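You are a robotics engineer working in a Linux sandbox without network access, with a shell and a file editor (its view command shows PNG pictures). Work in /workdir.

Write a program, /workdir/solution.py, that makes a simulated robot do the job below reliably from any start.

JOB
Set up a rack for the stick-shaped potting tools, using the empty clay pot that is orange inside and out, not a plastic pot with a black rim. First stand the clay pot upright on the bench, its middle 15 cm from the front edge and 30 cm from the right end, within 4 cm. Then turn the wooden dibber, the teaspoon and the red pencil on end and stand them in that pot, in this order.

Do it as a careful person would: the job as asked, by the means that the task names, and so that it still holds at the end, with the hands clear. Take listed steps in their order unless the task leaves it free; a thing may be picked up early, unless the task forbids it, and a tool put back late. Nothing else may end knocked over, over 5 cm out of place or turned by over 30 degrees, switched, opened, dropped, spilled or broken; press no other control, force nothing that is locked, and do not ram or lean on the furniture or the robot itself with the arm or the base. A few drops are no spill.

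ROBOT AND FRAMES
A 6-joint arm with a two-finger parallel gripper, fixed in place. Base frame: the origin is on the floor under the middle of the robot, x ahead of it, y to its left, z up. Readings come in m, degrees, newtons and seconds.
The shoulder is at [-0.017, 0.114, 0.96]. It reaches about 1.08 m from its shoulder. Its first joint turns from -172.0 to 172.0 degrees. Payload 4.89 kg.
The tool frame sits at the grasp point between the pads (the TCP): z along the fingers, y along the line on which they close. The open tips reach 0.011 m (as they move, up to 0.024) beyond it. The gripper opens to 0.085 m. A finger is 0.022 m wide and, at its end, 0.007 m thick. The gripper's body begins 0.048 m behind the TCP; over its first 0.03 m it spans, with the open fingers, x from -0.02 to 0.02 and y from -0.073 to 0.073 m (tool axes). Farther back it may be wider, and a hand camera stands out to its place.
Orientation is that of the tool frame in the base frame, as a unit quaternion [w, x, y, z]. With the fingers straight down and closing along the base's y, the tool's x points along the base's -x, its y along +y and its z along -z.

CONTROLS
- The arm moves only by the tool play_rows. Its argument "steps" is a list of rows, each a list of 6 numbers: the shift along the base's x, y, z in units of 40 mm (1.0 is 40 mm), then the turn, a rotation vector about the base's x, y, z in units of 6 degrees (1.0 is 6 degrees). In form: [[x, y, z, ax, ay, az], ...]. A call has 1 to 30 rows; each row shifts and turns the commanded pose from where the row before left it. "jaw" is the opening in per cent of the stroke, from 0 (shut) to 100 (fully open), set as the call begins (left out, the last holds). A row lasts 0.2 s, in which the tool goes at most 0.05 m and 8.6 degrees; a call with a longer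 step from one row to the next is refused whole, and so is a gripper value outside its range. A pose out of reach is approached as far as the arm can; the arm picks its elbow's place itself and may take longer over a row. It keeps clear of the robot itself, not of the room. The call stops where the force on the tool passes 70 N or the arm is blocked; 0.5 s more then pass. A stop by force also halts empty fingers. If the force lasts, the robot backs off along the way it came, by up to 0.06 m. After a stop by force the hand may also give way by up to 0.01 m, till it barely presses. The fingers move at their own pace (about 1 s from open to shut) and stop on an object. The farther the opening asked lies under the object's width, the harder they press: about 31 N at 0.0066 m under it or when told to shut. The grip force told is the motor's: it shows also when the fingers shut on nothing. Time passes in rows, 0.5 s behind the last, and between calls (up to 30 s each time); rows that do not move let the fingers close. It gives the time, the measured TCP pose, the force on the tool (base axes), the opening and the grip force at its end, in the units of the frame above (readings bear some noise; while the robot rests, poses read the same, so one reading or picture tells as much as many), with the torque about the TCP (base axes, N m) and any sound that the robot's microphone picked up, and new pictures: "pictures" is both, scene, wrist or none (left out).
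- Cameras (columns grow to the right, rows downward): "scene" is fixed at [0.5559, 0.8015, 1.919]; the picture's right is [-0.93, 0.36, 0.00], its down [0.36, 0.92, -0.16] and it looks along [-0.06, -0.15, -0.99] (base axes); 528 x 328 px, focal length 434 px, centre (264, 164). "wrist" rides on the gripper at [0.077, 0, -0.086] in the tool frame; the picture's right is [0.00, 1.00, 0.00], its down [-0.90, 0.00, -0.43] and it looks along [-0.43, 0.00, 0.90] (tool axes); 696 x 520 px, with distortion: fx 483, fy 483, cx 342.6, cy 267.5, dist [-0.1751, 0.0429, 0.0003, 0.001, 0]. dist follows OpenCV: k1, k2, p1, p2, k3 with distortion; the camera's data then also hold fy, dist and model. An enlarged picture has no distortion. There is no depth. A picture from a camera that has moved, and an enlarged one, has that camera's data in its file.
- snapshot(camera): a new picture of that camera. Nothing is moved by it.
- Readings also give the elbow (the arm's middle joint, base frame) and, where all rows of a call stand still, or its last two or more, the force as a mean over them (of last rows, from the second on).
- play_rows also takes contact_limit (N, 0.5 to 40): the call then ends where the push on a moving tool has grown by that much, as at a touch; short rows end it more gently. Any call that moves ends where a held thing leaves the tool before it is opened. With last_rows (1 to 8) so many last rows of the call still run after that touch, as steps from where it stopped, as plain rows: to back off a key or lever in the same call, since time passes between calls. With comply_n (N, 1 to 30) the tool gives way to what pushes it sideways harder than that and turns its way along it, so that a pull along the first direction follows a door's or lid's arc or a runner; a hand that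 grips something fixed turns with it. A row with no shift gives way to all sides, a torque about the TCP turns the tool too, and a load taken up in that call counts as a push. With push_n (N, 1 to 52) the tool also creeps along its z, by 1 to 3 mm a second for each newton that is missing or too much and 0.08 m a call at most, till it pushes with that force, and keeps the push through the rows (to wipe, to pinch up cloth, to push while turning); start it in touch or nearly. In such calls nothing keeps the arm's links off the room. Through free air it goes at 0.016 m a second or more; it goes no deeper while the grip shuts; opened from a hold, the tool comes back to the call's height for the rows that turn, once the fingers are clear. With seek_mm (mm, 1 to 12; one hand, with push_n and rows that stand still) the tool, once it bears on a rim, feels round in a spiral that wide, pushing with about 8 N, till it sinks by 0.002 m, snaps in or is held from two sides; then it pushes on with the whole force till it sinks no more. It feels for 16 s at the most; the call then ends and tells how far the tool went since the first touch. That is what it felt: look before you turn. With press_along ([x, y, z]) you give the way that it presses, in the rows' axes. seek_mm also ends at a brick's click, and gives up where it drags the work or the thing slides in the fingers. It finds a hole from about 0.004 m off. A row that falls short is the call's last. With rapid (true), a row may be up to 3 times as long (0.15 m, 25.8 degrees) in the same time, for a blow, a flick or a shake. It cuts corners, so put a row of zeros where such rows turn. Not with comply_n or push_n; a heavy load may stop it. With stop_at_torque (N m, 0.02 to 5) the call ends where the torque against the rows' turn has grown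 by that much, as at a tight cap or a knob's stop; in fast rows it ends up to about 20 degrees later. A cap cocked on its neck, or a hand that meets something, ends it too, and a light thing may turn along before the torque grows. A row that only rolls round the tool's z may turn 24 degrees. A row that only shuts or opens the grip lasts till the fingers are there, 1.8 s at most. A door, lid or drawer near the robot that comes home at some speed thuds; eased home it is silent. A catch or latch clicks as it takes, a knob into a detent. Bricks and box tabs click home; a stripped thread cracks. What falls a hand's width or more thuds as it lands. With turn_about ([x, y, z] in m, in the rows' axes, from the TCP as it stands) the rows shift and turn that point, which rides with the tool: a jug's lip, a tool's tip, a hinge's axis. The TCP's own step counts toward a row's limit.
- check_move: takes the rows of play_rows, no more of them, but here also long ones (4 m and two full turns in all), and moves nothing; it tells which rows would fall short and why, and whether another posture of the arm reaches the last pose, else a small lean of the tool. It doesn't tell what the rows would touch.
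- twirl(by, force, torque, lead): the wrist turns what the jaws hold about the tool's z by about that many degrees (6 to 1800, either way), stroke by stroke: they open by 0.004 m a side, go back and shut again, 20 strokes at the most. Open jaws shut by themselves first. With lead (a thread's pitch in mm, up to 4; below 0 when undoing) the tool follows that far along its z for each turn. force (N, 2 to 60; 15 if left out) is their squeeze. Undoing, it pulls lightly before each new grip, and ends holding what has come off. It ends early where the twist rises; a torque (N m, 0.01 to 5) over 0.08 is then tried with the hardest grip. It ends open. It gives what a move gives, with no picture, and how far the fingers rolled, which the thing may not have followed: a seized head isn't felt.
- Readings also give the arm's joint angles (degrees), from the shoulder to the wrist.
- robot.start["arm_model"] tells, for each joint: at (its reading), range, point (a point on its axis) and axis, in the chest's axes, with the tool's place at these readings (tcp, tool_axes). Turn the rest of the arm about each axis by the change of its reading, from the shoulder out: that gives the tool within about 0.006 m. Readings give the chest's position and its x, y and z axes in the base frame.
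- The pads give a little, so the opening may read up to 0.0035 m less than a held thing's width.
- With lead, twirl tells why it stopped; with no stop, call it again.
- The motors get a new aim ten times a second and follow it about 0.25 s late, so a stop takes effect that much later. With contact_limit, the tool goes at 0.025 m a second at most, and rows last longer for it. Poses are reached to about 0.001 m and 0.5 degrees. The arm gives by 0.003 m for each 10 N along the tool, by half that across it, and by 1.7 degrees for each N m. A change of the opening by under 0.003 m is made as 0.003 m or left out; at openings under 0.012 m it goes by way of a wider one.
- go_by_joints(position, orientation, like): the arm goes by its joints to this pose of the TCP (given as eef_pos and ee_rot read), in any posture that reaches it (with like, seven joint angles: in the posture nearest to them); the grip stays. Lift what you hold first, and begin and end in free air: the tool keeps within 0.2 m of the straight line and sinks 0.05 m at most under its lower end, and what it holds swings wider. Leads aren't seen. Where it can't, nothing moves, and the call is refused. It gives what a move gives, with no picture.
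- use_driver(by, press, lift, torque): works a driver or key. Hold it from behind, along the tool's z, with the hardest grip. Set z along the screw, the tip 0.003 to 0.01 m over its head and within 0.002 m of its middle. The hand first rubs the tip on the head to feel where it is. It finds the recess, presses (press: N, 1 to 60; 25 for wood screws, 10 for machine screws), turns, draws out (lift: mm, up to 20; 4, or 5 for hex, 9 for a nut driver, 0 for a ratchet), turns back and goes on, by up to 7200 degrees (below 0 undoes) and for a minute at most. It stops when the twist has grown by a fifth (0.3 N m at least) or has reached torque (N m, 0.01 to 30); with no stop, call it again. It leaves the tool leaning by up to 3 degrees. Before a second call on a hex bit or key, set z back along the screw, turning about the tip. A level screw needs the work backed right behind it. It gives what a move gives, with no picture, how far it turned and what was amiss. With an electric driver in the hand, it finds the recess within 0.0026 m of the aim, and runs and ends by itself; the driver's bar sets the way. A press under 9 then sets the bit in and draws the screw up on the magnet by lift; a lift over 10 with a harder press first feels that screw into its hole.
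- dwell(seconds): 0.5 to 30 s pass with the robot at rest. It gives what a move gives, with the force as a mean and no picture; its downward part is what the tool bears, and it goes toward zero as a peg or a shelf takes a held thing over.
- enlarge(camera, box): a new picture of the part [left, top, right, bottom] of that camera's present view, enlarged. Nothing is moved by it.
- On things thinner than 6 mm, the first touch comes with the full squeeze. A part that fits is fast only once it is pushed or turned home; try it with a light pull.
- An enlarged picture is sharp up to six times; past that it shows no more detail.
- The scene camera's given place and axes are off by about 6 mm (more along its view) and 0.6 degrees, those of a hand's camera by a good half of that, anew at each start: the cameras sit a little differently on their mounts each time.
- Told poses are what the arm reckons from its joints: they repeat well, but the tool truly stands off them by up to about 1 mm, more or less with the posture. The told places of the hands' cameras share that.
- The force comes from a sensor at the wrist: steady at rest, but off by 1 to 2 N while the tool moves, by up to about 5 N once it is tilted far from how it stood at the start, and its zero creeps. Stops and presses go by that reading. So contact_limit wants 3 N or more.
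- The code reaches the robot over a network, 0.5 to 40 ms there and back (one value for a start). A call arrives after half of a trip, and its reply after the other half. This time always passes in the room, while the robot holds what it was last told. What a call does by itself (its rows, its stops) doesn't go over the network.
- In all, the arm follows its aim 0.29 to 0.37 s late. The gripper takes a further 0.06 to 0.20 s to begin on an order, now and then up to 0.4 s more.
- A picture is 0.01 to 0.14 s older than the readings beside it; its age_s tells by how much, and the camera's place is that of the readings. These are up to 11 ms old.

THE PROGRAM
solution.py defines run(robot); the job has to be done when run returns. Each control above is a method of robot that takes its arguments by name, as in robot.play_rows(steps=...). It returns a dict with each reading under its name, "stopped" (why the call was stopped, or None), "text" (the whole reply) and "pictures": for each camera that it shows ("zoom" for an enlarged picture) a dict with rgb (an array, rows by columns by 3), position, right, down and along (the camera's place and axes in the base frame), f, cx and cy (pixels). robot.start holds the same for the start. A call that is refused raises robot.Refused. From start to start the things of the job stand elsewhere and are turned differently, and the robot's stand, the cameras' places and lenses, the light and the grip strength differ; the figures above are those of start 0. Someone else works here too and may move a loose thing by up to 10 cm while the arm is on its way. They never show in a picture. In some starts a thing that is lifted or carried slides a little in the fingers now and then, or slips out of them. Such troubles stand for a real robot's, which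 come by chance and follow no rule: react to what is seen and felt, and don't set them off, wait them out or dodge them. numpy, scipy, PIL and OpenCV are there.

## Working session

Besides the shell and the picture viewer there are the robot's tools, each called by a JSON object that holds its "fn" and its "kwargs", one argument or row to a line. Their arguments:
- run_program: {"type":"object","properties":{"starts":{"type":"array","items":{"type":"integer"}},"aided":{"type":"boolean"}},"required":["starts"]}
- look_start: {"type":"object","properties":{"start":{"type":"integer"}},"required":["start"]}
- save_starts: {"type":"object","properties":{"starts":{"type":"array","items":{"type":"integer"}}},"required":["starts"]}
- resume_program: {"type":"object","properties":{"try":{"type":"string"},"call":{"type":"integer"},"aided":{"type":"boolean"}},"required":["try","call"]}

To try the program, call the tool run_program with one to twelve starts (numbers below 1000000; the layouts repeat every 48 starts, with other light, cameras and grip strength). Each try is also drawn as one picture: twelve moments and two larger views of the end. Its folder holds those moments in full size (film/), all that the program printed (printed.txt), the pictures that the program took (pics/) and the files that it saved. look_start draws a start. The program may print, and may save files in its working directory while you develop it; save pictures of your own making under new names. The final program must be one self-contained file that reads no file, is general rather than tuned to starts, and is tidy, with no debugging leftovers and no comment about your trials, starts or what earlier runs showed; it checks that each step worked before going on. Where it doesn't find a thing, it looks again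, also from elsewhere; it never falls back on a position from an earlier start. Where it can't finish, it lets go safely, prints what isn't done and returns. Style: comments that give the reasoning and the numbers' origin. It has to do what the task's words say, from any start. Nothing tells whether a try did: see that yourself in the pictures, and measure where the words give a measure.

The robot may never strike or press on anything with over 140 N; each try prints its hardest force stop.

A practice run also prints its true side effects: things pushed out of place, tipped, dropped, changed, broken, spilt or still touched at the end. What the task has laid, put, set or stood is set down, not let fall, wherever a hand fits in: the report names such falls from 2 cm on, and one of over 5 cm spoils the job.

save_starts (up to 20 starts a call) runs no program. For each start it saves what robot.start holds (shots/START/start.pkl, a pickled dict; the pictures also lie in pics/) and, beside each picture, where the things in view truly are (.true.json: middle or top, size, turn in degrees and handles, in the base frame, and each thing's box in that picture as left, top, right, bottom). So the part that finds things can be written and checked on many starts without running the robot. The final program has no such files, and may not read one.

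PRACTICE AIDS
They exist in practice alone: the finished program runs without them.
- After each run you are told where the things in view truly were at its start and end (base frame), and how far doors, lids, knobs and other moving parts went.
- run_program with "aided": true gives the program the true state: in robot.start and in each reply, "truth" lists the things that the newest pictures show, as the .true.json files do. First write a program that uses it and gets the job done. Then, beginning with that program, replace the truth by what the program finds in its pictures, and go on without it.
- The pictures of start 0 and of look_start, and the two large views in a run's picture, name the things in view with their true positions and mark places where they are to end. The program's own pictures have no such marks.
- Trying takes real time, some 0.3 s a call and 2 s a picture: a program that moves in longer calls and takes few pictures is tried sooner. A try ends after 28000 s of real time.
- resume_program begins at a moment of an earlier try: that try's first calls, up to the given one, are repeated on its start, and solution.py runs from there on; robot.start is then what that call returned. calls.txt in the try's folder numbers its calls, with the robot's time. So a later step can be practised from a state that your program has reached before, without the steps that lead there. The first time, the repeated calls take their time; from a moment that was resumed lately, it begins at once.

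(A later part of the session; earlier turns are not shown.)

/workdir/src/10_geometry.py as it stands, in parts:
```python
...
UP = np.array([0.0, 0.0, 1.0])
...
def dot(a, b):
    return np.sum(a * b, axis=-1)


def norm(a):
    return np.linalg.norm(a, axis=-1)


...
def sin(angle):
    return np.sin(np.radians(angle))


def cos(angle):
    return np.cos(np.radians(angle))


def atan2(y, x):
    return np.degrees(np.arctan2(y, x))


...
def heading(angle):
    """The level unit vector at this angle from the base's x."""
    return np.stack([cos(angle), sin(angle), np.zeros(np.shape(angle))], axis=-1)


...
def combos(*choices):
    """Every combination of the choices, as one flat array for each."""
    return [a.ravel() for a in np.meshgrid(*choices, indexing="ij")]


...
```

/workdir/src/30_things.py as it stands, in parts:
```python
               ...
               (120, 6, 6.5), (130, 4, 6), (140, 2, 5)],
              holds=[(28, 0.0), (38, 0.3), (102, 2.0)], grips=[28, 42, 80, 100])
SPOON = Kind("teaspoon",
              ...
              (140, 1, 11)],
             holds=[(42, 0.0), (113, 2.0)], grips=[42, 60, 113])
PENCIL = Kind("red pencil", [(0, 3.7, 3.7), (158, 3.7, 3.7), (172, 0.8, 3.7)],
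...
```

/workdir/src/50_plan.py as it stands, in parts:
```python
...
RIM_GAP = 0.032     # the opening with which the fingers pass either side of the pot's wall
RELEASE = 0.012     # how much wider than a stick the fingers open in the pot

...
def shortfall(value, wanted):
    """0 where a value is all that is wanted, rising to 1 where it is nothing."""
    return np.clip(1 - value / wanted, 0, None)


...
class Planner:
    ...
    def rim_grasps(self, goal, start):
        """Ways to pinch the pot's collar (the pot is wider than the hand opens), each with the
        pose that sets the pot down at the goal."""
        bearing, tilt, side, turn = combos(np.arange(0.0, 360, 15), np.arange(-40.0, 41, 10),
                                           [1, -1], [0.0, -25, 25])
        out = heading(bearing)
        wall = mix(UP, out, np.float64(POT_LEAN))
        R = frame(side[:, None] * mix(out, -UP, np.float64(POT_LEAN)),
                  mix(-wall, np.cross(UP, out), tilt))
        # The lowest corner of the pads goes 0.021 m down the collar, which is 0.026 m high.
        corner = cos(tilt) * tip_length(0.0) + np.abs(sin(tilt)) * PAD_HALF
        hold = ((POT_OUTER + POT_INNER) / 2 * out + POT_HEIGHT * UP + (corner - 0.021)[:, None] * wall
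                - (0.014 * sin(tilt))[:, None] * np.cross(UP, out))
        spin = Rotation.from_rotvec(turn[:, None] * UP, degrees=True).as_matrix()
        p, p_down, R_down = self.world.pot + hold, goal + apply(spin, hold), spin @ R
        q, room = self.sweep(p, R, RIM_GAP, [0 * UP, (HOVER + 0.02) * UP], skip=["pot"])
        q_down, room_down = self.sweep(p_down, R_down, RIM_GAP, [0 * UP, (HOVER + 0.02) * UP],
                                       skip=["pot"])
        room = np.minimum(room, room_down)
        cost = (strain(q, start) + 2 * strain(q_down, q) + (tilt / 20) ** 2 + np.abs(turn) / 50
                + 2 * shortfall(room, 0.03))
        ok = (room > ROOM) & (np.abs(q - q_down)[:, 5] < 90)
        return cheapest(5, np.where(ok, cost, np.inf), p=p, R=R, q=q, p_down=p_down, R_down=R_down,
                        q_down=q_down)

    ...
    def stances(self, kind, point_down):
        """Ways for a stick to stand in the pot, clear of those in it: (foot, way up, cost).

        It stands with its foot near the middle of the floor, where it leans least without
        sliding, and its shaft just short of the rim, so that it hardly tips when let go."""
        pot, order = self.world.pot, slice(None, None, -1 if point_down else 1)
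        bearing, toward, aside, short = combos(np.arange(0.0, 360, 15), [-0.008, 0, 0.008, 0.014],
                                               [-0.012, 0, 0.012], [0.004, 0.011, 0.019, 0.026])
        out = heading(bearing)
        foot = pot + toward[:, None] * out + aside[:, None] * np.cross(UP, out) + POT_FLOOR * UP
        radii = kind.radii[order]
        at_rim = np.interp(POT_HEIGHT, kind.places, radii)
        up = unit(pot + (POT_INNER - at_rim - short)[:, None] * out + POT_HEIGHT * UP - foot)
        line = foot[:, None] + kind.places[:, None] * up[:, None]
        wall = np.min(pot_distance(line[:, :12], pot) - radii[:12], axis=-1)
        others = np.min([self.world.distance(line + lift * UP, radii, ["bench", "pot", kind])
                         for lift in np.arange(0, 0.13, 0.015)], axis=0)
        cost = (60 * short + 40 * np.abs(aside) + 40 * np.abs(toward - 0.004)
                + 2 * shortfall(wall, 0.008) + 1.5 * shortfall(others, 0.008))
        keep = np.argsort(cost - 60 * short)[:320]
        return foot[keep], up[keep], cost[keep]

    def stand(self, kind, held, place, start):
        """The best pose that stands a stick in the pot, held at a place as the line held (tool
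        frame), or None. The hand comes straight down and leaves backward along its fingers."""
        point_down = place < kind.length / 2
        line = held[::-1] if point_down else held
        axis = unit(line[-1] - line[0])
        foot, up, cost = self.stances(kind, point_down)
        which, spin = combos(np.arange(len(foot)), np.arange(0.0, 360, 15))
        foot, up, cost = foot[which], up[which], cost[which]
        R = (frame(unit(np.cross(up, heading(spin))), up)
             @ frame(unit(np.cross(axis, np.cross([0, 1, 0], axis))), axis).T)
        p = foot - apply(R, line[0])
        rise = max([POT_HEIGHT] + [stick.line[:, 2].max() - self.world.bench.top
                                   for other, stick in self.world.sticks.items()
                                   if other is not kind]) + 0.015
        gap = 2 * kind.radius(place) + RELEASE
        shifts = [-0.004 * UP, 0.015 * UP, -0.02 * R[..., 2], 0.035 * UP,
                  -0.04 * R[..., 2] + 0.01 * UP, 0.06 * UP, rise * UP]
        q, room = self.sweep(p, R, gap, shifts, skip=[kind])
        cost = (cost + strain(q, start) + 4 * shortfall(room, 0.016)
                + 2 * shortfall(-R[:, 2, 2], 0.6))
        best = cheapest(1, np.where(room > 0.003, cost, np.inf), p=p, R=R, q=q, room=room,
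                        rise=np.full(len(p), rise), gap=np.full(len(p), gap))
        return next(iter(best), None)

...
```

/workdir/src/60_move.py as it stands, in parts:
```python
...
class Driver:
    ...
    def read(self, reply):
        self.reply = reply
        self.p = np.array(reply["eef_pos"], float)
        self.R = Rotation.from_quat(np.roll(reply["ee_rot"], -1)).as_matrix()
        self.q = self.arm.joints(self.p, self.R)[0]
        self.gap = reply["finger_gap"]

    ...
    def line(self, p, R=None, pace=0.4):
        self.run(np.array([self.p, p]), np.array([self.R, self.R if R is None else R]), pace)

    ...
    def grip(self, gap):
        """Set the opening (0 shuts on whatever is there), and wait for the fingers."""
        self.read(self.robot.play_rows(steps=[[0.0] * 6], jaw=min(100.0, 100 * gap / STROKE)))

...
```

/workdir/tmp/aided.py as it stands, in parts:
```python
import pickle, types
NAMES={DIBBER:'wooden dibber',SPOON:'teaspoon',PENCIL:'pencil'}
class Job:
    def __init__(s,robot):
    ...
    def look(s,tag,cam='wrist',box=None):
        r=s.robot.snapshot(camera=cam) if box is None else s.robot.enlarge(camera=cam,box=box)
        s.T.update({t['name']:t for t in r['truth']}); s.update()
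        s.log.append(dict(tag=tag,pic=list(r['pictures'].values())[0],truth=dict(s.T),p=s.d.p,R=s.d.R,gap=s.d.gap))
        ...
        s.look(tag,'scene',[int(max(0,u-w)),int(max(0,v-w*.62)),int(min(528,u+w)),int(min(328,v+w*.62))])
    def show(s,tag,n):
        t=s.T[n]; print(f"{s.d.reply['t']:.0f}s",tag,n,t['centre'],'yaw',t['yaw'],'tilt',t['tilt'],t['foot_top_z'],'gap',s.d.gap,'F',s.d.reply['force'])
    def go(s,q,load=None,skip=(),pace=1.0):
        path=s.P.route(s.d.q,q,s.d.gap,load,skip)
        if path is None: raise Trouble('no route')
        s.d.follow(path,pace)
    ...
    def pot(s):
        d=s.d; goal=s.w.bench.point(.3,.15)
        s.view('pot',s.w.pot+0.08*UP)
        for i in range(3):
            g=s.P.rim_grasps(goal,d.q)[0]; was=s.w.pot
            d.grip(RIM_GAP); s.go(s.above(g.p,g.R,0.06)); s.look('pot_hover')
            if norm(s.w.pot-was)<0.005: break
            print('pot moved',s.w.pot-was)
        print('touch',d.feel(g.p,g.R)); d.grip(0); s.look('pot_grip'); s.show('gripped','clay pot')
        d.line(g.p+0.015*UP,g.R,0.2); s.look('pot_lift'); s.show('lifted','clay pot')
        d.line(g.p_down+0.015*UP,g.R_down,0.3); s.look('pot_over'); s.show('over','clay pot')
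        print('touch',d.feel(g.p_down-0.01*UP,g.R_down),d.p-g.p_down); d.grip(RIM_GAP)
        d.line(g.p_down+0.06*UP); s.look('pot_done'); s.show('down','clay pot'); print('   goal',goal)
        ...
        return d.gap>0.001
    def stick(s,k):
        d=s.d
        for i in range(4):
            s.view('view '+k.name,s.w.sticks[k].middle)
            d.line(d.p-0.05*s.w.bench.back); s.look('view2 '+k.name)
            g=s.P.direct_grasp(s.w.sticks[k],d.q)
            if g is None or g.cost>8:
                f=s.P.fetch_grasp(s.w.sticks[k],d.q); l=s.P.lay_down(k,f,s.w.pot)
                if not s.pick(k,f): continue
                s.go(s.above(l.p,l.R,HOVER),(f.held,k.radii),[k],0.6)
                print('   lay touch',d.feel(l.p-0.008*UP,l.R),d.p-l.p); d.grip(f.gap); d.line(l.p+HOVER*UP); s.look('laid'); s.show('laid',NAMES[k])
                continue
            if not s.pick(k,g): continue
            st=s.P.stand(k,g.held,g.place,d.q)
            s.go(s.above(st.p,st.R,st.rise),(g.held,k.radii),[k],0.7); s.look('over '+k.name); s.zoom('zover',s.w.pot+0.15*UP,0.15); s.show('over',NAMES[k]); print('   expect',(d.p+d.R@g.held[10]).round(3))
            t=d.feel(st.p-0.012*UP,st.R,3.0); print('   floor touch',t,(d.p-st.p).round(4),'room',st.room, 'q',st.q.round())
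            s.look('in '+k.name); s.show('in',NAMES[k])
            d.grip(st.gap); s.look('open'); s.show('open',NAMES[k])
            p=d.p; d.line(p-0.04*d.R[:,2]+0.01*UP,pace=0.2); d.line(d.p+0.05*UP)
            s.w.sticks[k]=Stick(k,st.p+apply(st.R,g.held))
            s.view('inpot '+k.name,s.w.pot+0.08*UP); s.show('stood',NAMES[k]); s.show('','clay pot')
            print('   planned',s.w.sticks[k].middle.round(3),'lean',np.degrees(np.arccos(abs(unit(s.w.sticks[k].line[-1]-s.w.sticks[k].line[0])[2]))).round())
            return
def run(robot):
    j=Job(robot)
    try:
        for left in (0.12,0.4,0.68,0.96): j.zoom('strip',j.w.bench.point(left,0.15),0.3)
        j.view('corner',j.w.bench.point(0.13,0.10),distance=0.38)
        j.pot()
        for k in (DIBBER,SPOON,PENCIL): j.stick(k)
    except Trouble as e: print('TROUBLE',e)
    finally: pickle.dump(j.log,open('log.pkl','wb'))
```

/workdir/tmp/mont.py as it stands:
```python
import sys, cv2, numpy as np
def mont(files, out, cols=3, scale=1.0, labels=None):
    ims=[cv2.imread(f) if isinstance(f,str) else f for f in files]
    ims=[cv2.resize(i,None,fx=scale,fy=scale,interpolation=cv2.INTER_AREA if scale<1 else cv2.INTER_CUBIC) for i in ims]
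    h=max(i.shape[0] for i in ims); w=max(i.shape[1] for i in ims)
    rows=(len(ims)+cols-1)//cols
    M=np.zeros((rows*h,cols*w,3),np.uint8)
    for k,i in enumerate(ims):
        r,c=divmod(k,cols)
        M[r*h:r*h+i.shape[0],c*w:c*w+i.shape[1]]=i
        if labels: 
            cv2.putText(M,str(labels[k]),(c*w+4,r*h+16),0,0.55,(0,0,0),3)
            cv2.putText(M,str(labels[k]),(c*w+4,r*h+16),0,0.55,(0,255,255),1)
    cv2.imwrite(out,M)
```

```bash
cd /workdir; head -24 runs/006_start4/printed.txt; cat > tmp/sheet.py <<'E'
import sys,pickle,re; sys.path.insert(0,'tmp')
from mont import mont
L=pickle.load(open(sys.argv[1]+'/log.pkl','rb'))
sel=[l for l in L if re.search(sys.argv[2],l['tag'])]
mont([l['pic']['rgb'][...,::-1].copy() for l in sel],'tmp/a.png',int(sys.argv[3]),float(sys.argv[4]),[l['tag'] for l in sel])
E
python3 tmp/sheet.py runs/006_start4 '^(corner|pot$|pot_hover|pot_lift|view |hover|lift|over|in |inpot)' 5 0.48
```

```text
touch False
16s gripped clay pot [0.652, 0.586, 0.85] yaw -76.0 tilt 0 [0.8, 0.9] gap 0.0056 F [-0.9, -0.9, 2.4]
17s lifted clay pot [0.651, 0.586, 0.861] yaw -76.0 tilt 2 [0.808, 0.913] gap 0.0056 F [0.4, 0.3, -3.5]
21s over clay pot [0.762, 0.481, 0.862] yaw -75.0 tilt 2 [0.81, 0.914] gap 0.0047 F [-0.2, 0.0, -2.7]
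touch True [0.00044852 0.0001288  0.00290731]
26s down clay pot [0.762, 0.481, 0.85] yaw -75.0 tilt 0 [0.8, 0.9] gap 0.0319 F [0.0, 0.1, -0.2]
   goal [0.7634062  0.48087807 0.8       ]
grasp wooden dibber at 0.028 tilt 20.0 skew 0.0 cost 2.1 q [ 53.  55.  61. 130.  76. 136.]
   touch True [ 0.0001 -0.0006 -0.0027]
44s gripped wooden dibber [0.421, 0.844, 0.81] yaw 98.0 tilt 4 [0.794, 0.826] gap 0.0229 F [-2.1, 1.4, -0.6]
46s lifted wooden dibber [0.421, 0.844, 0.849] yaw 98.0 tilt 4 [0.832, 0.866] gap 0.0229 F [-2.6, 1.4, -0.7]
   expect [0.421 0.844 0.85 ]
52s over wooden dibber [0.774, 0.469, 0.99] yaw 135.0 tilt 84 [0.919, 1.061] gap 0.0229 F [5.1, -2.5, 0.6]
   expect [0.774 0.469 0.991]
   floor touch True [ 0.0002 -0.0002  0.0017] room 0.016037278616469378 q [ 39.  59.  53. 122. 148.  78.]
59s in wooden dibber [0.774, 0.469, 0.877] yaw 135.0 tilt 83 [0.806, 0.948] gap 0.0229 F [5.7, -2.8, 2.2]
60s open wooden dibber [0.781, 0.458, 0.874] yaw 128.0 tilt 72 [0.804, 0.945] gap 0.0347 F [5.5, -2.6, 1.1]
68s stood wooden dibber [0.781, 0.458, 0.874] yaw 128.0 tilt 72 [0.804, 0.945] gap 0.0347 F [-1.7, 1.2, -0.7]
68s  clay pot [0.762, 0.481, 0.85] yaw -75.0 tilt 0 [0.8, 0.9] gap 0.0347 F [-1.7, 1.2, -0.7]
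   planned [0.774 0.469 0.876] lean 7.0
MOVED [-0.07   0.066  0.   ]
grasp teaspoon at 0.113 tilt -30.0 skew 0.0 cost 5.5 q [ 12.  47.  83. 154.  71. 144.]
   touch True [ 0.001   0.0001 -0.0036]
92s gripped teaspoon [0.828, 0.408, 0.807] yaw -127.0 tilt 19 [0.795, 0.819] gap 0.0279 F [-0.9, 1.0, -0.4]
```

View /workdir/tmp/a.png

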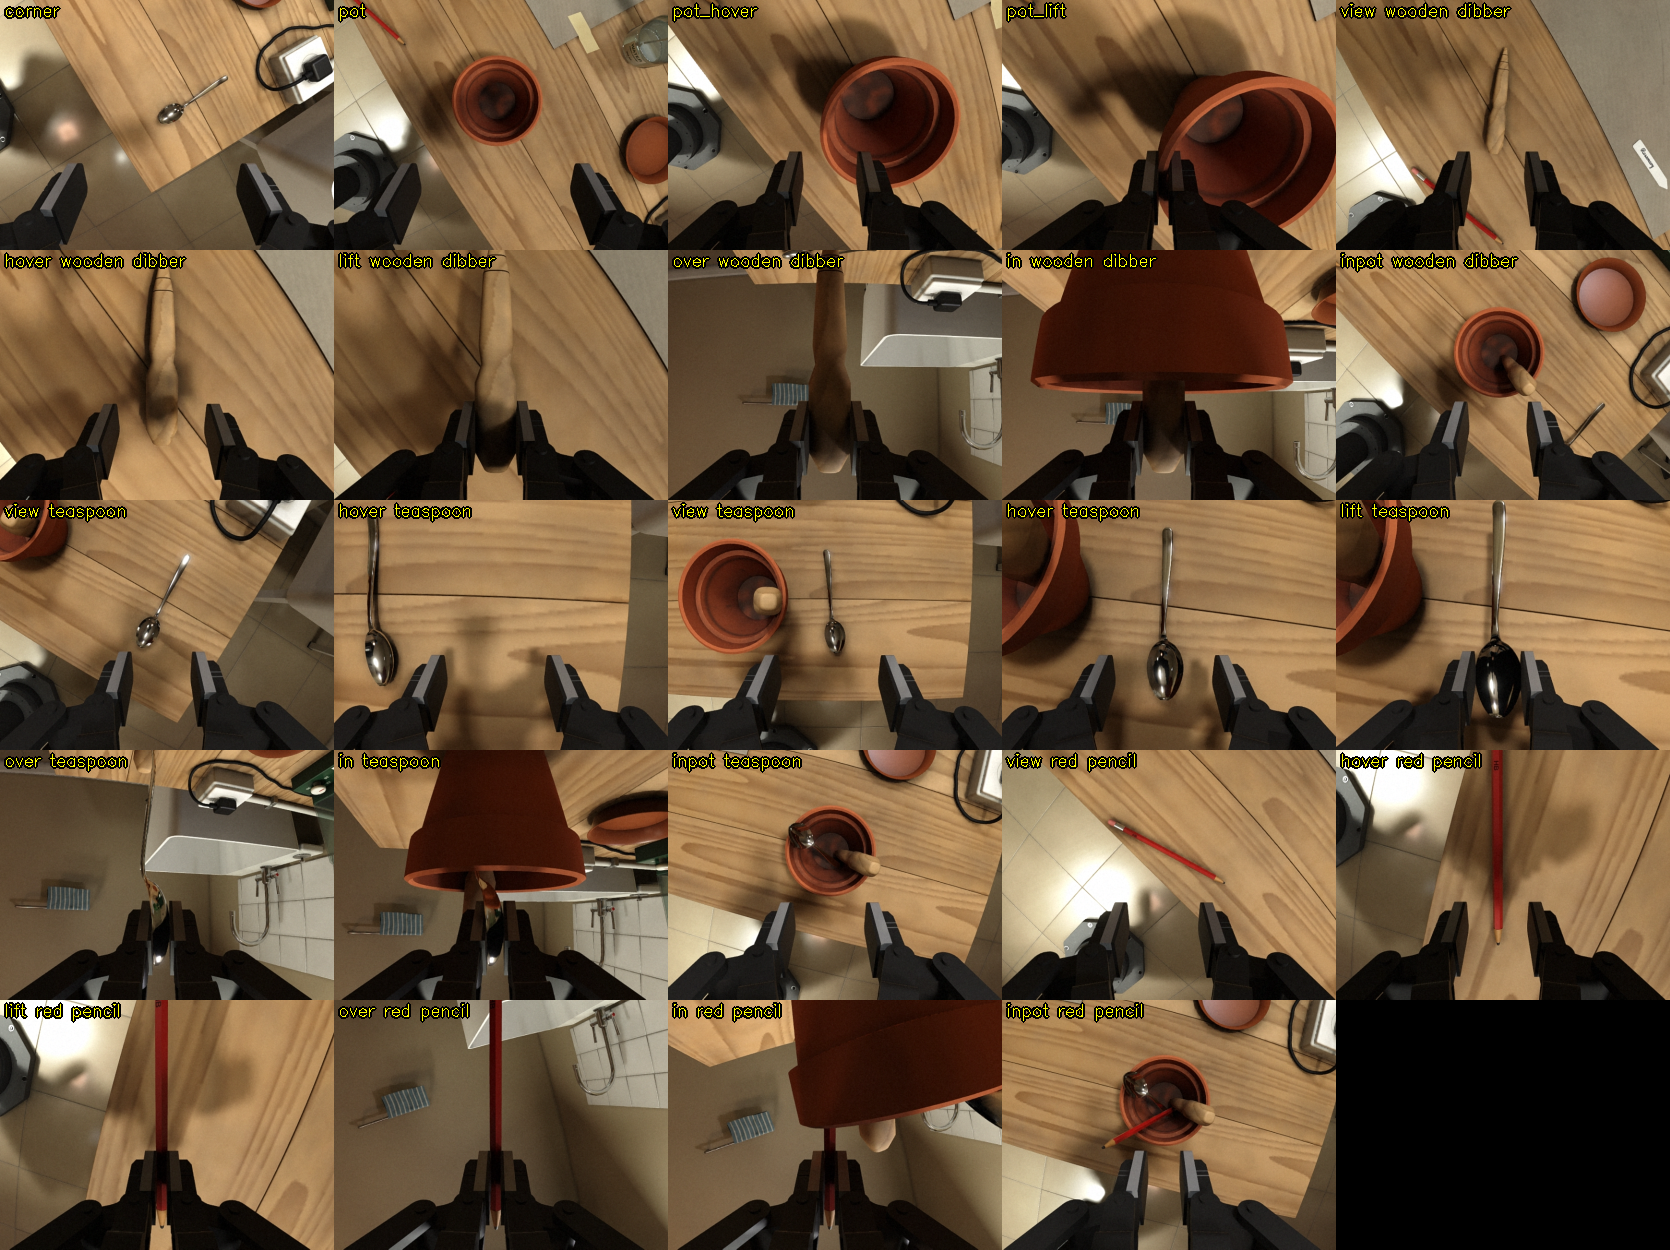

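```bash
cd /workdir; python3 - <<'E'
s=open('src/30_things.py').read()
s=s.replace("holds=[(42, 0.0), (113, 2.0)], grips=[42, 60, 113])","holds=[(32, 0.0), (42, 0.0)], grips=[32, 42, 60])")
open('src/30_things.py','w').write(s)
s=open('src/50_plan.py').read()
s=s.replace("RELEASE = 0.012 ","RELEASE = 0.010 ")
s=s.replace('''        keep = np.argsort(cost - 60 * short)[:320]''','''        cost += 8 * shortfall(dot(up, out), sin(12.0))
        keep = np.argsort(cost - 60 * short)[:320]''')
open('src/50_plan.py','w').write(s)
s=open('tmp/aided.py').read()
s=s.replace("g.cost>8:","g.cost>9.5:")
s=s.replace("""    def show(s,tag,n):
        t=s.T[n]; print(""","""    def show(s,tag,n):
        t=s.T[n]
        if tag in('stood','open','in'):
            L=t['size'][0]; a=t['foot_top_z']; lean=np.degrees(np.arccos(min(1,(t['centre'][2]-0.8065)/(L/2)))); print('      lean~',round(lean),'rel',(np.array(t['centre'][:2])-s.w.pot[:2]).round(3),end=' ')
        print(""")
open('tmp/aided.py','w').write(s)
E
cat src/10_geometry.py src/20_arm.py src/30_things.py src/50_plan.py src/60_move.py tmp/aided.py > solution.py
```

```text
(no output)
```

{"fn": "run_program", "kwargs": {
  "starts": [21,23,28],
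  "aided": true
}}

```text
start 21: the program ran to its end; ended at 114 s after 76 calls; force stops 0; side effects: none; picture: runs/007_start21/film.png
truly, at the start (base frame, m): clay pot middle [0.533, 0.677, 0.85], turned 91.0 degrees; potting bench top [0.219, 0.926, 0.8], turned -45.0 degrees; wooden dibber middle [0.231, 1.051, 0.81], turned 160.0 degrees; teaspoon middle [0.745, 0.438, 0.807], turned 37.0 degrees; pencil middle [0.276, 0.742, 0.804], turned -77.0 degrees
truly, at the end (base frame, m): clay pot middle [0.657, 0.512, 0.85], turned 89.0 degrees; potting bench top [0.219, 0.926, 0.8], turned -45.0 degrees; wooden dibber middle [0.666, 0.504, 0.865], turned 139.0 degrees; teaspoon middle [0.744, 0.438, 0.807], turned 37.0 degrees; pencil middle [0.276, 0.742, 0.804], turned -77.0 degrees; pot saucer middle [0.838, 0.612, 0.812], turned -45.0 degrees; heated propagator plug middle [0.969, 0.481, 0.848], turned -45.0 degrees; heated propagator cord middle [0.976, 0.546, 0.812]; plant mister middle [0.762, 0.776, 0.868], turned -45.0 degrees; thermostat dial middle [0.995, 0.663, 0.842], turned to -90.0 degrees (shut -90.0, open 90.0); spray head middle [0.758, 0.781, 0.896], turned -45.0 degrees; mister trigger middle [0.731, 0.808, 0.933], turned to -0.0 degrees (shut 0.0, open 20.0); propagator switch middle [0.837, 0.824, 0.834], turned to -12.0 degrees (shut -12.0, open 12.0)
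truly, parts that move: mister trigger turns from 0 (shut) to 20 (open) degrees: -0 at the start, -0 to -0 on the way, -0 at the end; propagator switch turns from -12 (shut) to 12 (open) degrees: -12 at the start, -12 to -12 on the way, -12 at the end; thermostat dial turns from -90 (shut) to 90 (open) degrees: -90 at the start, -90 to -90 on the way, -90 at the end; cloth drawer slides from 0 (shut) to 300 (open) mm: 0 at the start, 0 to 0 on the way, 0 at the end
 0 [0.8, 0.9] gap 0.0056 F [0.0, -1.3, 3.2]
17s lifted clay pot [0.533, 0.674, 0.86] yaw 89.0 tilt 3 [0.807, 0.913] gap 0.0056 F [0.2, 0.1, -3.9]
21s over clay pot [0.657, 0.513, 0.862] yaw 89.0 tilt 2 [0.81, 0.915] gap 0.0056 F [-0.1, 0.1, -3.7]
touch True [-0.00019934 -0.00012334  0.00390731]
26s down clay pot [0.657, 0.512, 0.85] yaw 89.0 tilt 0 [0.8, 0.9] gap 0.0321 F [0.4, -0.1, -0.8]
   goal [0.6574062  0.51587807 0.8       ]
grasp wooden dibber at 0.028 tilt 45.0 skew -55.0 cost 7.9 q [ 65.  85.  14. 136.  63. 149.]
   touch False [-0.0004 -0.0001 -0.0063]
43s gripped wooden dibber [0.258, 1.085, 0.812] yaw 104.0 tilt 2 [0.799, 0.825] gap 0.0228 F [1.6, 0.4, -2.1]
45s lifted wooden dibber [0.258, 1.085, 0.851] yaw 105.0 tilt 2 [0.838, 0.864] gap 0.0228 F [1.5, 0.2, -2.2]
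   expect [0.26  1.077 0.85 ]
   lay touch True [-1.34559673e-04  3.85711987e-05  2.71323242e-03]
56s laid wooden dibber [0.382, 0.814, 0.81] yaw 89.0 tilt 4 [0.794, 0.827] gap 0.0853 F [2.0, -0.6, -1.6]
grasp wooden dibber at 0.028 tilt 20.0 skew 0.0 cost 2.1 q [ 55.  49.  74. 140.  79. 147.]
   touch True [ 0.0003  0.0007 -0.003 ]
72s gripped wooden dibber [0.382, 0.814, 0.81] yaw 89.0 tilt 4 [0.794, 0.826] gap 0.0228 F [0.8, 0.2, -0.8]
74s lifted wooden dibber [0.381, 0.813, 0.849] yaw 89.0 tilt 4 [0.833, 0.866] gap 0.0228 F [1.4, -0.2, -1.4]
   expect [0.381 0.813 0.849]
79s over wooden dibber [0.667, 0.502, 0.99] yaw 135.0 tilt 78 [0.919, 1.061] gap 0.0228 F [1.2, -2.6, 2.1]
   expect [0.667 0.502 0.99 ]
   floor touch True [0.0005 0.0002 0.0006] room 0.014910727837709511 q [ 44.  50.  65. 116. 144.  89.]
      lean~ 7 rel [ 0.011 -0.01 ] 86s in wooden dibber [0.668, 0.502, 0.876] yaw 135.0 tilt 78 [0.805, 0.947] gap 0.0228 F [1.4, -2.0, 3.5]
      lean~ 33 rel [ 0.009 -0.008] 87s open wooden dibber [0.666, 0.504, 0.865] yaw 139.0 tilt 55 [0.801, 0.93] gap 0.0328 F [1.1, -2.1, 2.4]
      lean~ 33 rel [ 0.009 -0.008] 95s stood wooden dibber [0.666, 0.504, 0.865] yaw 139.0 tilt 55 [0.801, 0.93] gap 0.0328 F [0.5, -0.5, -1.1]
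95s  clay pot [0.657, 0.512, 0.85] yaw 89.0 tilt 0 [0.8, 0.9] gap 0.0328 F [0.5, -0.5, -1.1]
   planned [0.667 0.502 0.875] lean 12.0
grasp teaspoon at 0.032 tilt 40.0 skew 0.0 cost 8.8 q [ 19.  44. 101. 183.  78. 166.]
   touch True [-0.0005  0.0001 -0.0007]
112s gripped teaspoon [0.745, 0.438, 0.807] yaw 37.0 tilt 0 [0.8, 0.814] gap 0.0084 F [2.9, -2.0, -0.7]
TROUBLE stopped in row 6: the held thing left the tool; the commanded pose is now the measured one

start 23: the program ran to its end; ended at 224 s after 136 calls; force stops 0; side effects: none; picture: runs/007_start23/film.png
truly, at the start (base frame, m): clay pot middle [0.736, 0.723, 0.85], turned -105.0 degrees; potting bench top [0.29, 0.997, 0.8], turned -45.0 degrees; wooden dibber middle [0.283, 1.033, 0.81], turned -2.0 degrees; teaspoon middle [0.871, 0.479, 0.807], turned -77.0 degrees; pencil middle [0.437, 0.901, 0.804], turned -63.0 degrees
truly, at the end (base frame, m): clay pot middle [0.728, 0.587, 0.85], turned -106.0 degrees; potting bench top [0.29, 0.997, 0.8], turned -45.0 degrees; wooden dibber middle [0.738, 0.6, 0.867], turned -99.0 degrees; teaspoon middle [0.741, 0.568, 0.865], turned 166.0 degrees; pencil middle [0.688, 0.599, 0.889], turned 164.0 degrees; spray head middle [0.829, 0.851, 0.896], turned -45.0 degrees; mister nozzle middle [0.796, 0.884, 0.974], turned to 90.0 degrees (shut 0.0, open 90.0); pot saucer middle [0.909, 0.682, 0.812], turned -45.0 degrees; plant mister middle [0.833, 0.847, 0.868], turned -45.0 degrees; heated propagator plug middle [1.039, 0.552, 0.848], turned -45.0 degrees; plant label middle [0.632, 0.916, 0.804], turned -35.0 degrees; propagator switch middle [0.907, 0.894, 0.834], turned to -12.0 degrees (shut -12.0, open 12.0);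 heated propagator cord middle [1.047, 0.616, 0.812]
truly, parts that move: mister nozzle turns from 0 (shut) to 90 (open) degrees: 90 at the start, 90 to 90 on the way, 90 at the end; propagator switch turns from -12 (shut) to 12 (open) degrees: -12 at the start, -12 to -12 on the way, -12 at the end; propagator needle turns from -57 (shut) to 57 (open) degrees: -18.3 at the start, -18.3 to -18.3 on the way, -18.3 at the end; propagator lid turns from 0 (shut) to 98 (open) degrees: -0 at the start, -0 to -0 on the way, -0 at the end; thermostat dial turns from -90 (shut) to 90 (open) degrees: -90 at the start, -90 to -90 on the way, -90 at the end; mister trigger turns from 0 (shut) to 20 (open) degrees: -0 at the start, -0 to -0 on the way, -0 at the end; cloth drawer slides from 0 (shut) to 300 (open) mm: 0 at the start, 0 to 0 on the way, 0 at the end
 1.7, 0.7]
   expect [0.871 0.479 0.85 ]
   lay touch True [-0.00010724  0.00013148  0.00061539]
131s laid teaspoon [0.834, 0.411, 0.807] yaw -62.0 tilt 5 [0.799, 0.815] gap 0.03 F [-0.8, 1.7, 1.0]
grasp teaspoon at 0.032 tilt 20.0 skew 0.0 cost 7.9 q [ 27.  67.  35. 101. 110. -91.]
   touch True [ 0.0008  0.0007 -0.0013]
146s gripped teaspoon [0.834, 0.411, 0.807] yaw -63.0 tilt 5 [0.799, 0.815] gap 0.0084 F [0.3, -1.3, 1.0]
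148s lifted teaspoon [0.834, 0.41, 0.847] yaw -62.0 tilt 5 [0.838, 0.856] gap 0.0084 F [0.6, -0.9, -0.6]
   expect [0.834 0.411 0.85 ]
156s over teaspoon [0.74, 0.57, 1.032] yaw 151.0 tilt 77 [0.961, 1.103] gap 0.0084 F [0.1, -1.7, 2.4]
   expect [0.736 0.571 1.032]
   floor touch True [ 0.0001  0.0002 -0.0061] room 0.005344386390998625 q [ 39.  53.  75. 181. 119.  29.]
      lean~ 25 rel [ 0.006 -0.018] 166s in teaspoon [0.734, 0.569, 0.87] yaw 164.0 tilt 67 [0.802, 0.938] gap 0.0084 F [-0.1, -1.6, 2.5]
      lean~ 33 rel [ 0.013 -0.018] 167s open teaspoon [0.741, 0.569, 0.865] yaw 166.0 tilt 59 [0.8, 0.93] gap 0.018 F [0.2, -1.4, 2.4]
      lean~ 33 rel [ 0.013 -0.018] 176s stood teaspoon [0.741, 0.569, 0.865] yaw 166.0 tilt 59 [0.8, 0.93] gap 0.018 F [-0.6, 0.4, 0.2]
176s  clay pot [0.728, 0.587, 0.85] yaw -106.0 tilt 0 [0.8, 0.9] gap 0.018 F [-0.6, 0.4, 0.2]
   planned [0.736 0.57  0.874] lean 18.0
grasp red pencil at 0.13 tilt -40.0 skew 0.0 cost 4.2 q [ 48.  66.  46. 129.  53. 116.]
   touch True [ 0.0003 -0.0001 -0.0007]
194s gripped pencil [0.437, 0.901, 0.804] yaw -63.0 tilt 0 [0.8, 0.808] gap 0.0076 F [-0.4, 2.0, 2.4]
196s lifted pencil [0.437, 0.901, 0.843] yaw -63.0 tilt 1 [0.838, 0.848] gap 0.0076 F [-1.2, 2.2, 1.8]
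   expect [0.437 0.901 0.843]
206s over pencil [0.696, 0.595, 1.047] yaw 166.0 tilt 81 [0.962, 1.132] gap 0.0076 F [-1.3, 2.4, 1.7]
   expect [0.696 0.596 1.047]
   floor touch True [-0.0004  0.0004  0.0025] room 0.014385284364599883 q [  22.   50.   57.  110.   48. -100.]
      lean~ 11 rel [-0.032  0.009] 215s in pencil [0.696, 0.596, 0.891] yaw 167.0 tilt 81 [0.806, 0.976] gap 0.0076 F [-1.0, 2.8, 2.7]
      lean~ 16 rel [-0.04   0.012] 216s open pencil [0.688, 0.599, 0.889] yaw 164.0 tilt 75 [0.806, 0.972] gap 0.018 F [-1.0, 2.0, 2.2]
      lean~ 16 rel [-0.04   0.012] 224s stood pencil [0.688, 0.599, 0.889] yaw 164.0 tilt 75 [0.806, 0.972] gap 0.018 F [-0.2, -0.9, -0.2]
224s  clay pot [0.728, 0.587, 0.85] yaw -106.0 tilt 0 [0.8, 0.9] gap 0.018 F [-0.2, -0.9, -0.2]
   planned [0.696 0.596 0.89 ] lean 13.0

start 28: the program ran to its end; ended at 48 s after 36 calls; force stops 0; side effects: none; picture: runs/007_start28/film.png
truly, at the start (base frame, m): clay pot middle [0.681, 0.709, 0.85], turned -2.0 degrees; potting bench top [0.254, 0.962, 0.8], turned -45.0 degrees; wooden dibber middle [0.275, 0.931, 0.81], turned -41.0 degrees; teaspoon middle [0.893, 0.471, 0.807], turned 129.0 degrees; pencil middle [0.205, 0.886, 0.804], turned -16.0 degrees
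truly, at the end (base frame, m): clay pot middle [0.686, 0.563, 0.85], turned 5.0 degrees; potting bench top [0.254, 0.962, 0.8], turned -45.0 degrees; wooden dibber middle [0.618, 0.662, 0.81], turned -48.0 degrees; teaspoon middle [0.893, 0.471, 0.807], turned 129.0 degrees; pencil middle [0.205, 0.886, 0.804], turned -16.0 degrees; spray head middle [0.793, 0.816, 0.896], turned -45.0 degrees; plant mister middle [0.797, 0.812, 0.868], turned -45.0 degrees; plant label middle [0.597, 0.881, 0.804], turned -35.0 degrees; pot saucer middle [0.873, 0.647, 0.812], turned -45.0 degrees; propagator switch middle [0.872, 0.859, 0.834], turned to -12.0 degrees (shut -12.0, open 12.0); propagator needle middle [0.976, 0.755, 0.832], turned to -18.3 degrees (shut -57.0, open 57.0); heated propagator plug middle [1.004, 0.517, 0.848], turned -45.0 degrees; heated propagator cord middle [1.011, 0.581, 0.812]; watering can middle [0.848, 1.047, 0.897], turned -135.0 degrees; thermostat dial middle [1.03, 0.699, 0.842], turned to -90.0 degrees (shut -90.0, open 90.0)
truly, parts that move: propagator switch turns from -12 (shut) to 12 (open) degrees: -12 at the start, -12 to -12 on the way, -12 at the end; thermostat dial turns from -90 (shut) to 90 (open) degrees: -90 at the start, -90 to -90 on the way, -90 at the end; left vent slider slides from 0 (shut) to 10 (open) mm: 0 at the start, 0 to 0 on the way, 0 at the end; mister trigger turns from 0 (shut) to 20 (open) degrees: -0 at the start, -0 to -0 on the way, -0 at the end; propagator needle turns from -57 (shut) to 57 (open) degrees: -18.3 at the start, -18.3 to -18.3 on the way, -18.3 at the end
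touch False
15s gripped clay pot [0.681, 0.708, 0.85] yaw -2.0 tilt 0 [0.8, 0.901] gap 0.0073 F [-1.0, -0.6, 3.3]
16s lifted clay pot [0.678, 0.708, 0.86] yaw -1.0 tilt 2 [0.807, 0.913] gap 0.0073 F [-0.2, 0.2, -3.6]
20s over clay pot [0.69, 0.557, 0.856] yaw -1.0 tilt 8 [0.796, 0.916] gap 0.0073 F [-0.4, 0.6, -3.3]
touch True [ 5.78683490e-05 -9.84322012e-05  1.19073078e-02]
25s down clay pot [0.686, 0.563, 0.85] yaw 5.0 tilt 0 [0.8, 0.9] gap 0.0325 F [-0.1, 0.7, -0.7]
   goal [0.6924062  0.55187807 0.8       ]
grasp wooden dibber at 0.102 tilt -30.0 skew 0.0 cost 4.9 q [ 59.  70.  32. 108.  61. 102.]
   touch True [ 0.0001 -0.0003 -0.0017]
42s gripped wooden dibber [0.275, 0.931, 0.81] yaw -41.0 tilt 4 [0.794, 0.826] gap 0.0168 F [0.2, 0.9, -0.3]
44s lifted wooden dibber [0.275, 0.931, 0.85] yaw -41.0 tilt 5 [0.833, 0.867] gap 0.0168 F [-0.1, 1.5, -1.0]
   expect [0.275 0.931 0.85 ]
TROUBLE stopped in row 17: the held thing left the tool; the commanded pose is now the measured one
```

```bash
cd /workdir; python3 - <<'E'
s=open('src/30_things.py').read()
s=s.replace("holds=[(28, 0.0), (38, 0.3), (102, 2.0)]","holds=[(20, 0.0), (30, 0.5), (112, 2.0)]")
s=s.replace("holds=[(32, 0.0), (42, 0.0)], grips=[32, 42, 60])","holds=[(42, 0.0), (52, 0.0)], grips=[42, 60])")
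open('src/30_things.py','w').write(s)
s=open('src/50_plan.py').read()
a=s.index("        bearing, toward, aside, short = combos"); b=s.index("        out = heading(bearing)\n        foot")
s=s[:a]+'''        bearing, toward, aside, short = combos(np.arange(0.0, 360, 15), TOWARD + np.array([-0.008, -0.004, 0]),
                                               [-0.008, 0, 0.008], [0.002, 0.006, 0.011, 0.017])
'''+s[b:]
a=s.index("        cost = (60 * short"); b=s.index("        return foot[keep]")
s=s[:a]+'''        cost = (120 * short + 100 * np.abs(aside) + 150 * (TOWARD - toward)
                + 2 * shortfall(wall, 0.002) + 1.5 * shortfall(others, 0.008)
                + 8 * shortfall(dot(up, out), sin(8.0)))
        keep = np.argsort(cost - 100 * short)[:320]
'''+s[b:]
s=s.replace("4 * shortfall(room, 0.016)","4 * shortfall(room, 0.012)")
s=s.replace("RELEASE = ","TOWARD = 0.016\nRELEASE = ")
open('src/50_plan.py','w').write(s)
s=open('tmp/aided.py').read()
s=s.replace("import pickle, types","""import pickle, types
LOG=open('log.txt','w')
def print(*a,**k): __import__('builtins').print(*a,file=LOG,flush=True,**k)""")
a=s.index("        if tag in('stood'"); b=s.index("        print(f\"{s.d.reply")
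s=s[:a]+"""        if tag in('stood','open','in','over','end') and n!='clay pot':
            L=t['size'][0]; a=t['foot_top_z']; w=t['size'][2]*0.9; hgt=a[1]-a[0]
            ls=np.arange(0,90,.5); lean=ls[np.argmin(np.abs(L*cos(ls)+w*sin(ls)-hgt)+(ls<6))]
            if n!='pencil': lean=abs(90-t['tilt'])
            elif tag!='over': lean=np.degrees(np.arccos(min(1,(t['centre'][2]-0.8065)/(L/2))))
            print('      lean~',round(lean),'rel',(np.array(t['centre'][:2])-s.w.pot[:2]).round(3),end=' ')
"""+s[b:]
s=s.replace("""    def stick(s,k):
        d=s.d
        for i in range(4):""","""    def stick(s,k):
        for i in range(4):
            try: return s.stick1(k)
            except Trouble as e:
                print('TROUBLE',s.d.reply['t'],e,s.d.p,s.d.gap); s.look('dropped')
                s.d.line(s.d.p+0.03*UP-0.02*s.w.bench.back)
                s.look('scene','scene'); s.show('dropped',NAMES[k])
                if s.T[NAMES[k]]['centre'][2]>0.83 or s.T[NAMES[k]]['centre'][2]<0.78: return
    def stick1(s,k):
        global TOWARD
        TOWARD=RNG.choice([0.012,0.016,0.020]); print('TOWARD',TOWARD)
        d=s.d
        for i in range(4):""")
s=s.replace("""            print('   planned',""","""            ln=s.w.sticks[k].line; ft=ln[np.argmin(ln[:,2])]; tp=ln[np.argmax(ln[:,2])]
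            print('   planned foot',(ft-s.w.pot)[:2].round(3),round(norm((ft-s.w.pot)[:2]),3),'bearing',atan2(*(tp-ft)[1::-1]).round(),'tool heading',atan2(*st.R[1::-1,2]).round(),""")
s=s.replace("""    j=Job(robot)
""","""    global RNG
    RNG=np.random.default_rng(int(robot.start['eef_pos'][0]*1e4))
    j=Job(robot)
""")
s=s.replace("""        j.pot()
""","""        for i in range(3):
            try: j.pot(); break
            except Trouble as e: print('TROUBLE',e); j.d.grip(RIM_GAP); j.d.line(j.d.p+0.06*UP); j.look('dropped'); j.show('dropped','clay pot')
""")
s=s.replace("""j.stick(k)
""","""j.stick(k)
        for n in NAMES.values(): j.show('end',n)
""")
open('tmp/aided.py','w').write(s)
E
cat src/10_geometry.py src/20_arm.py src/30_things.py src/50_plan.py src/60_move.py tmp/aided.py > solution.py
```

```text
(no output)
```

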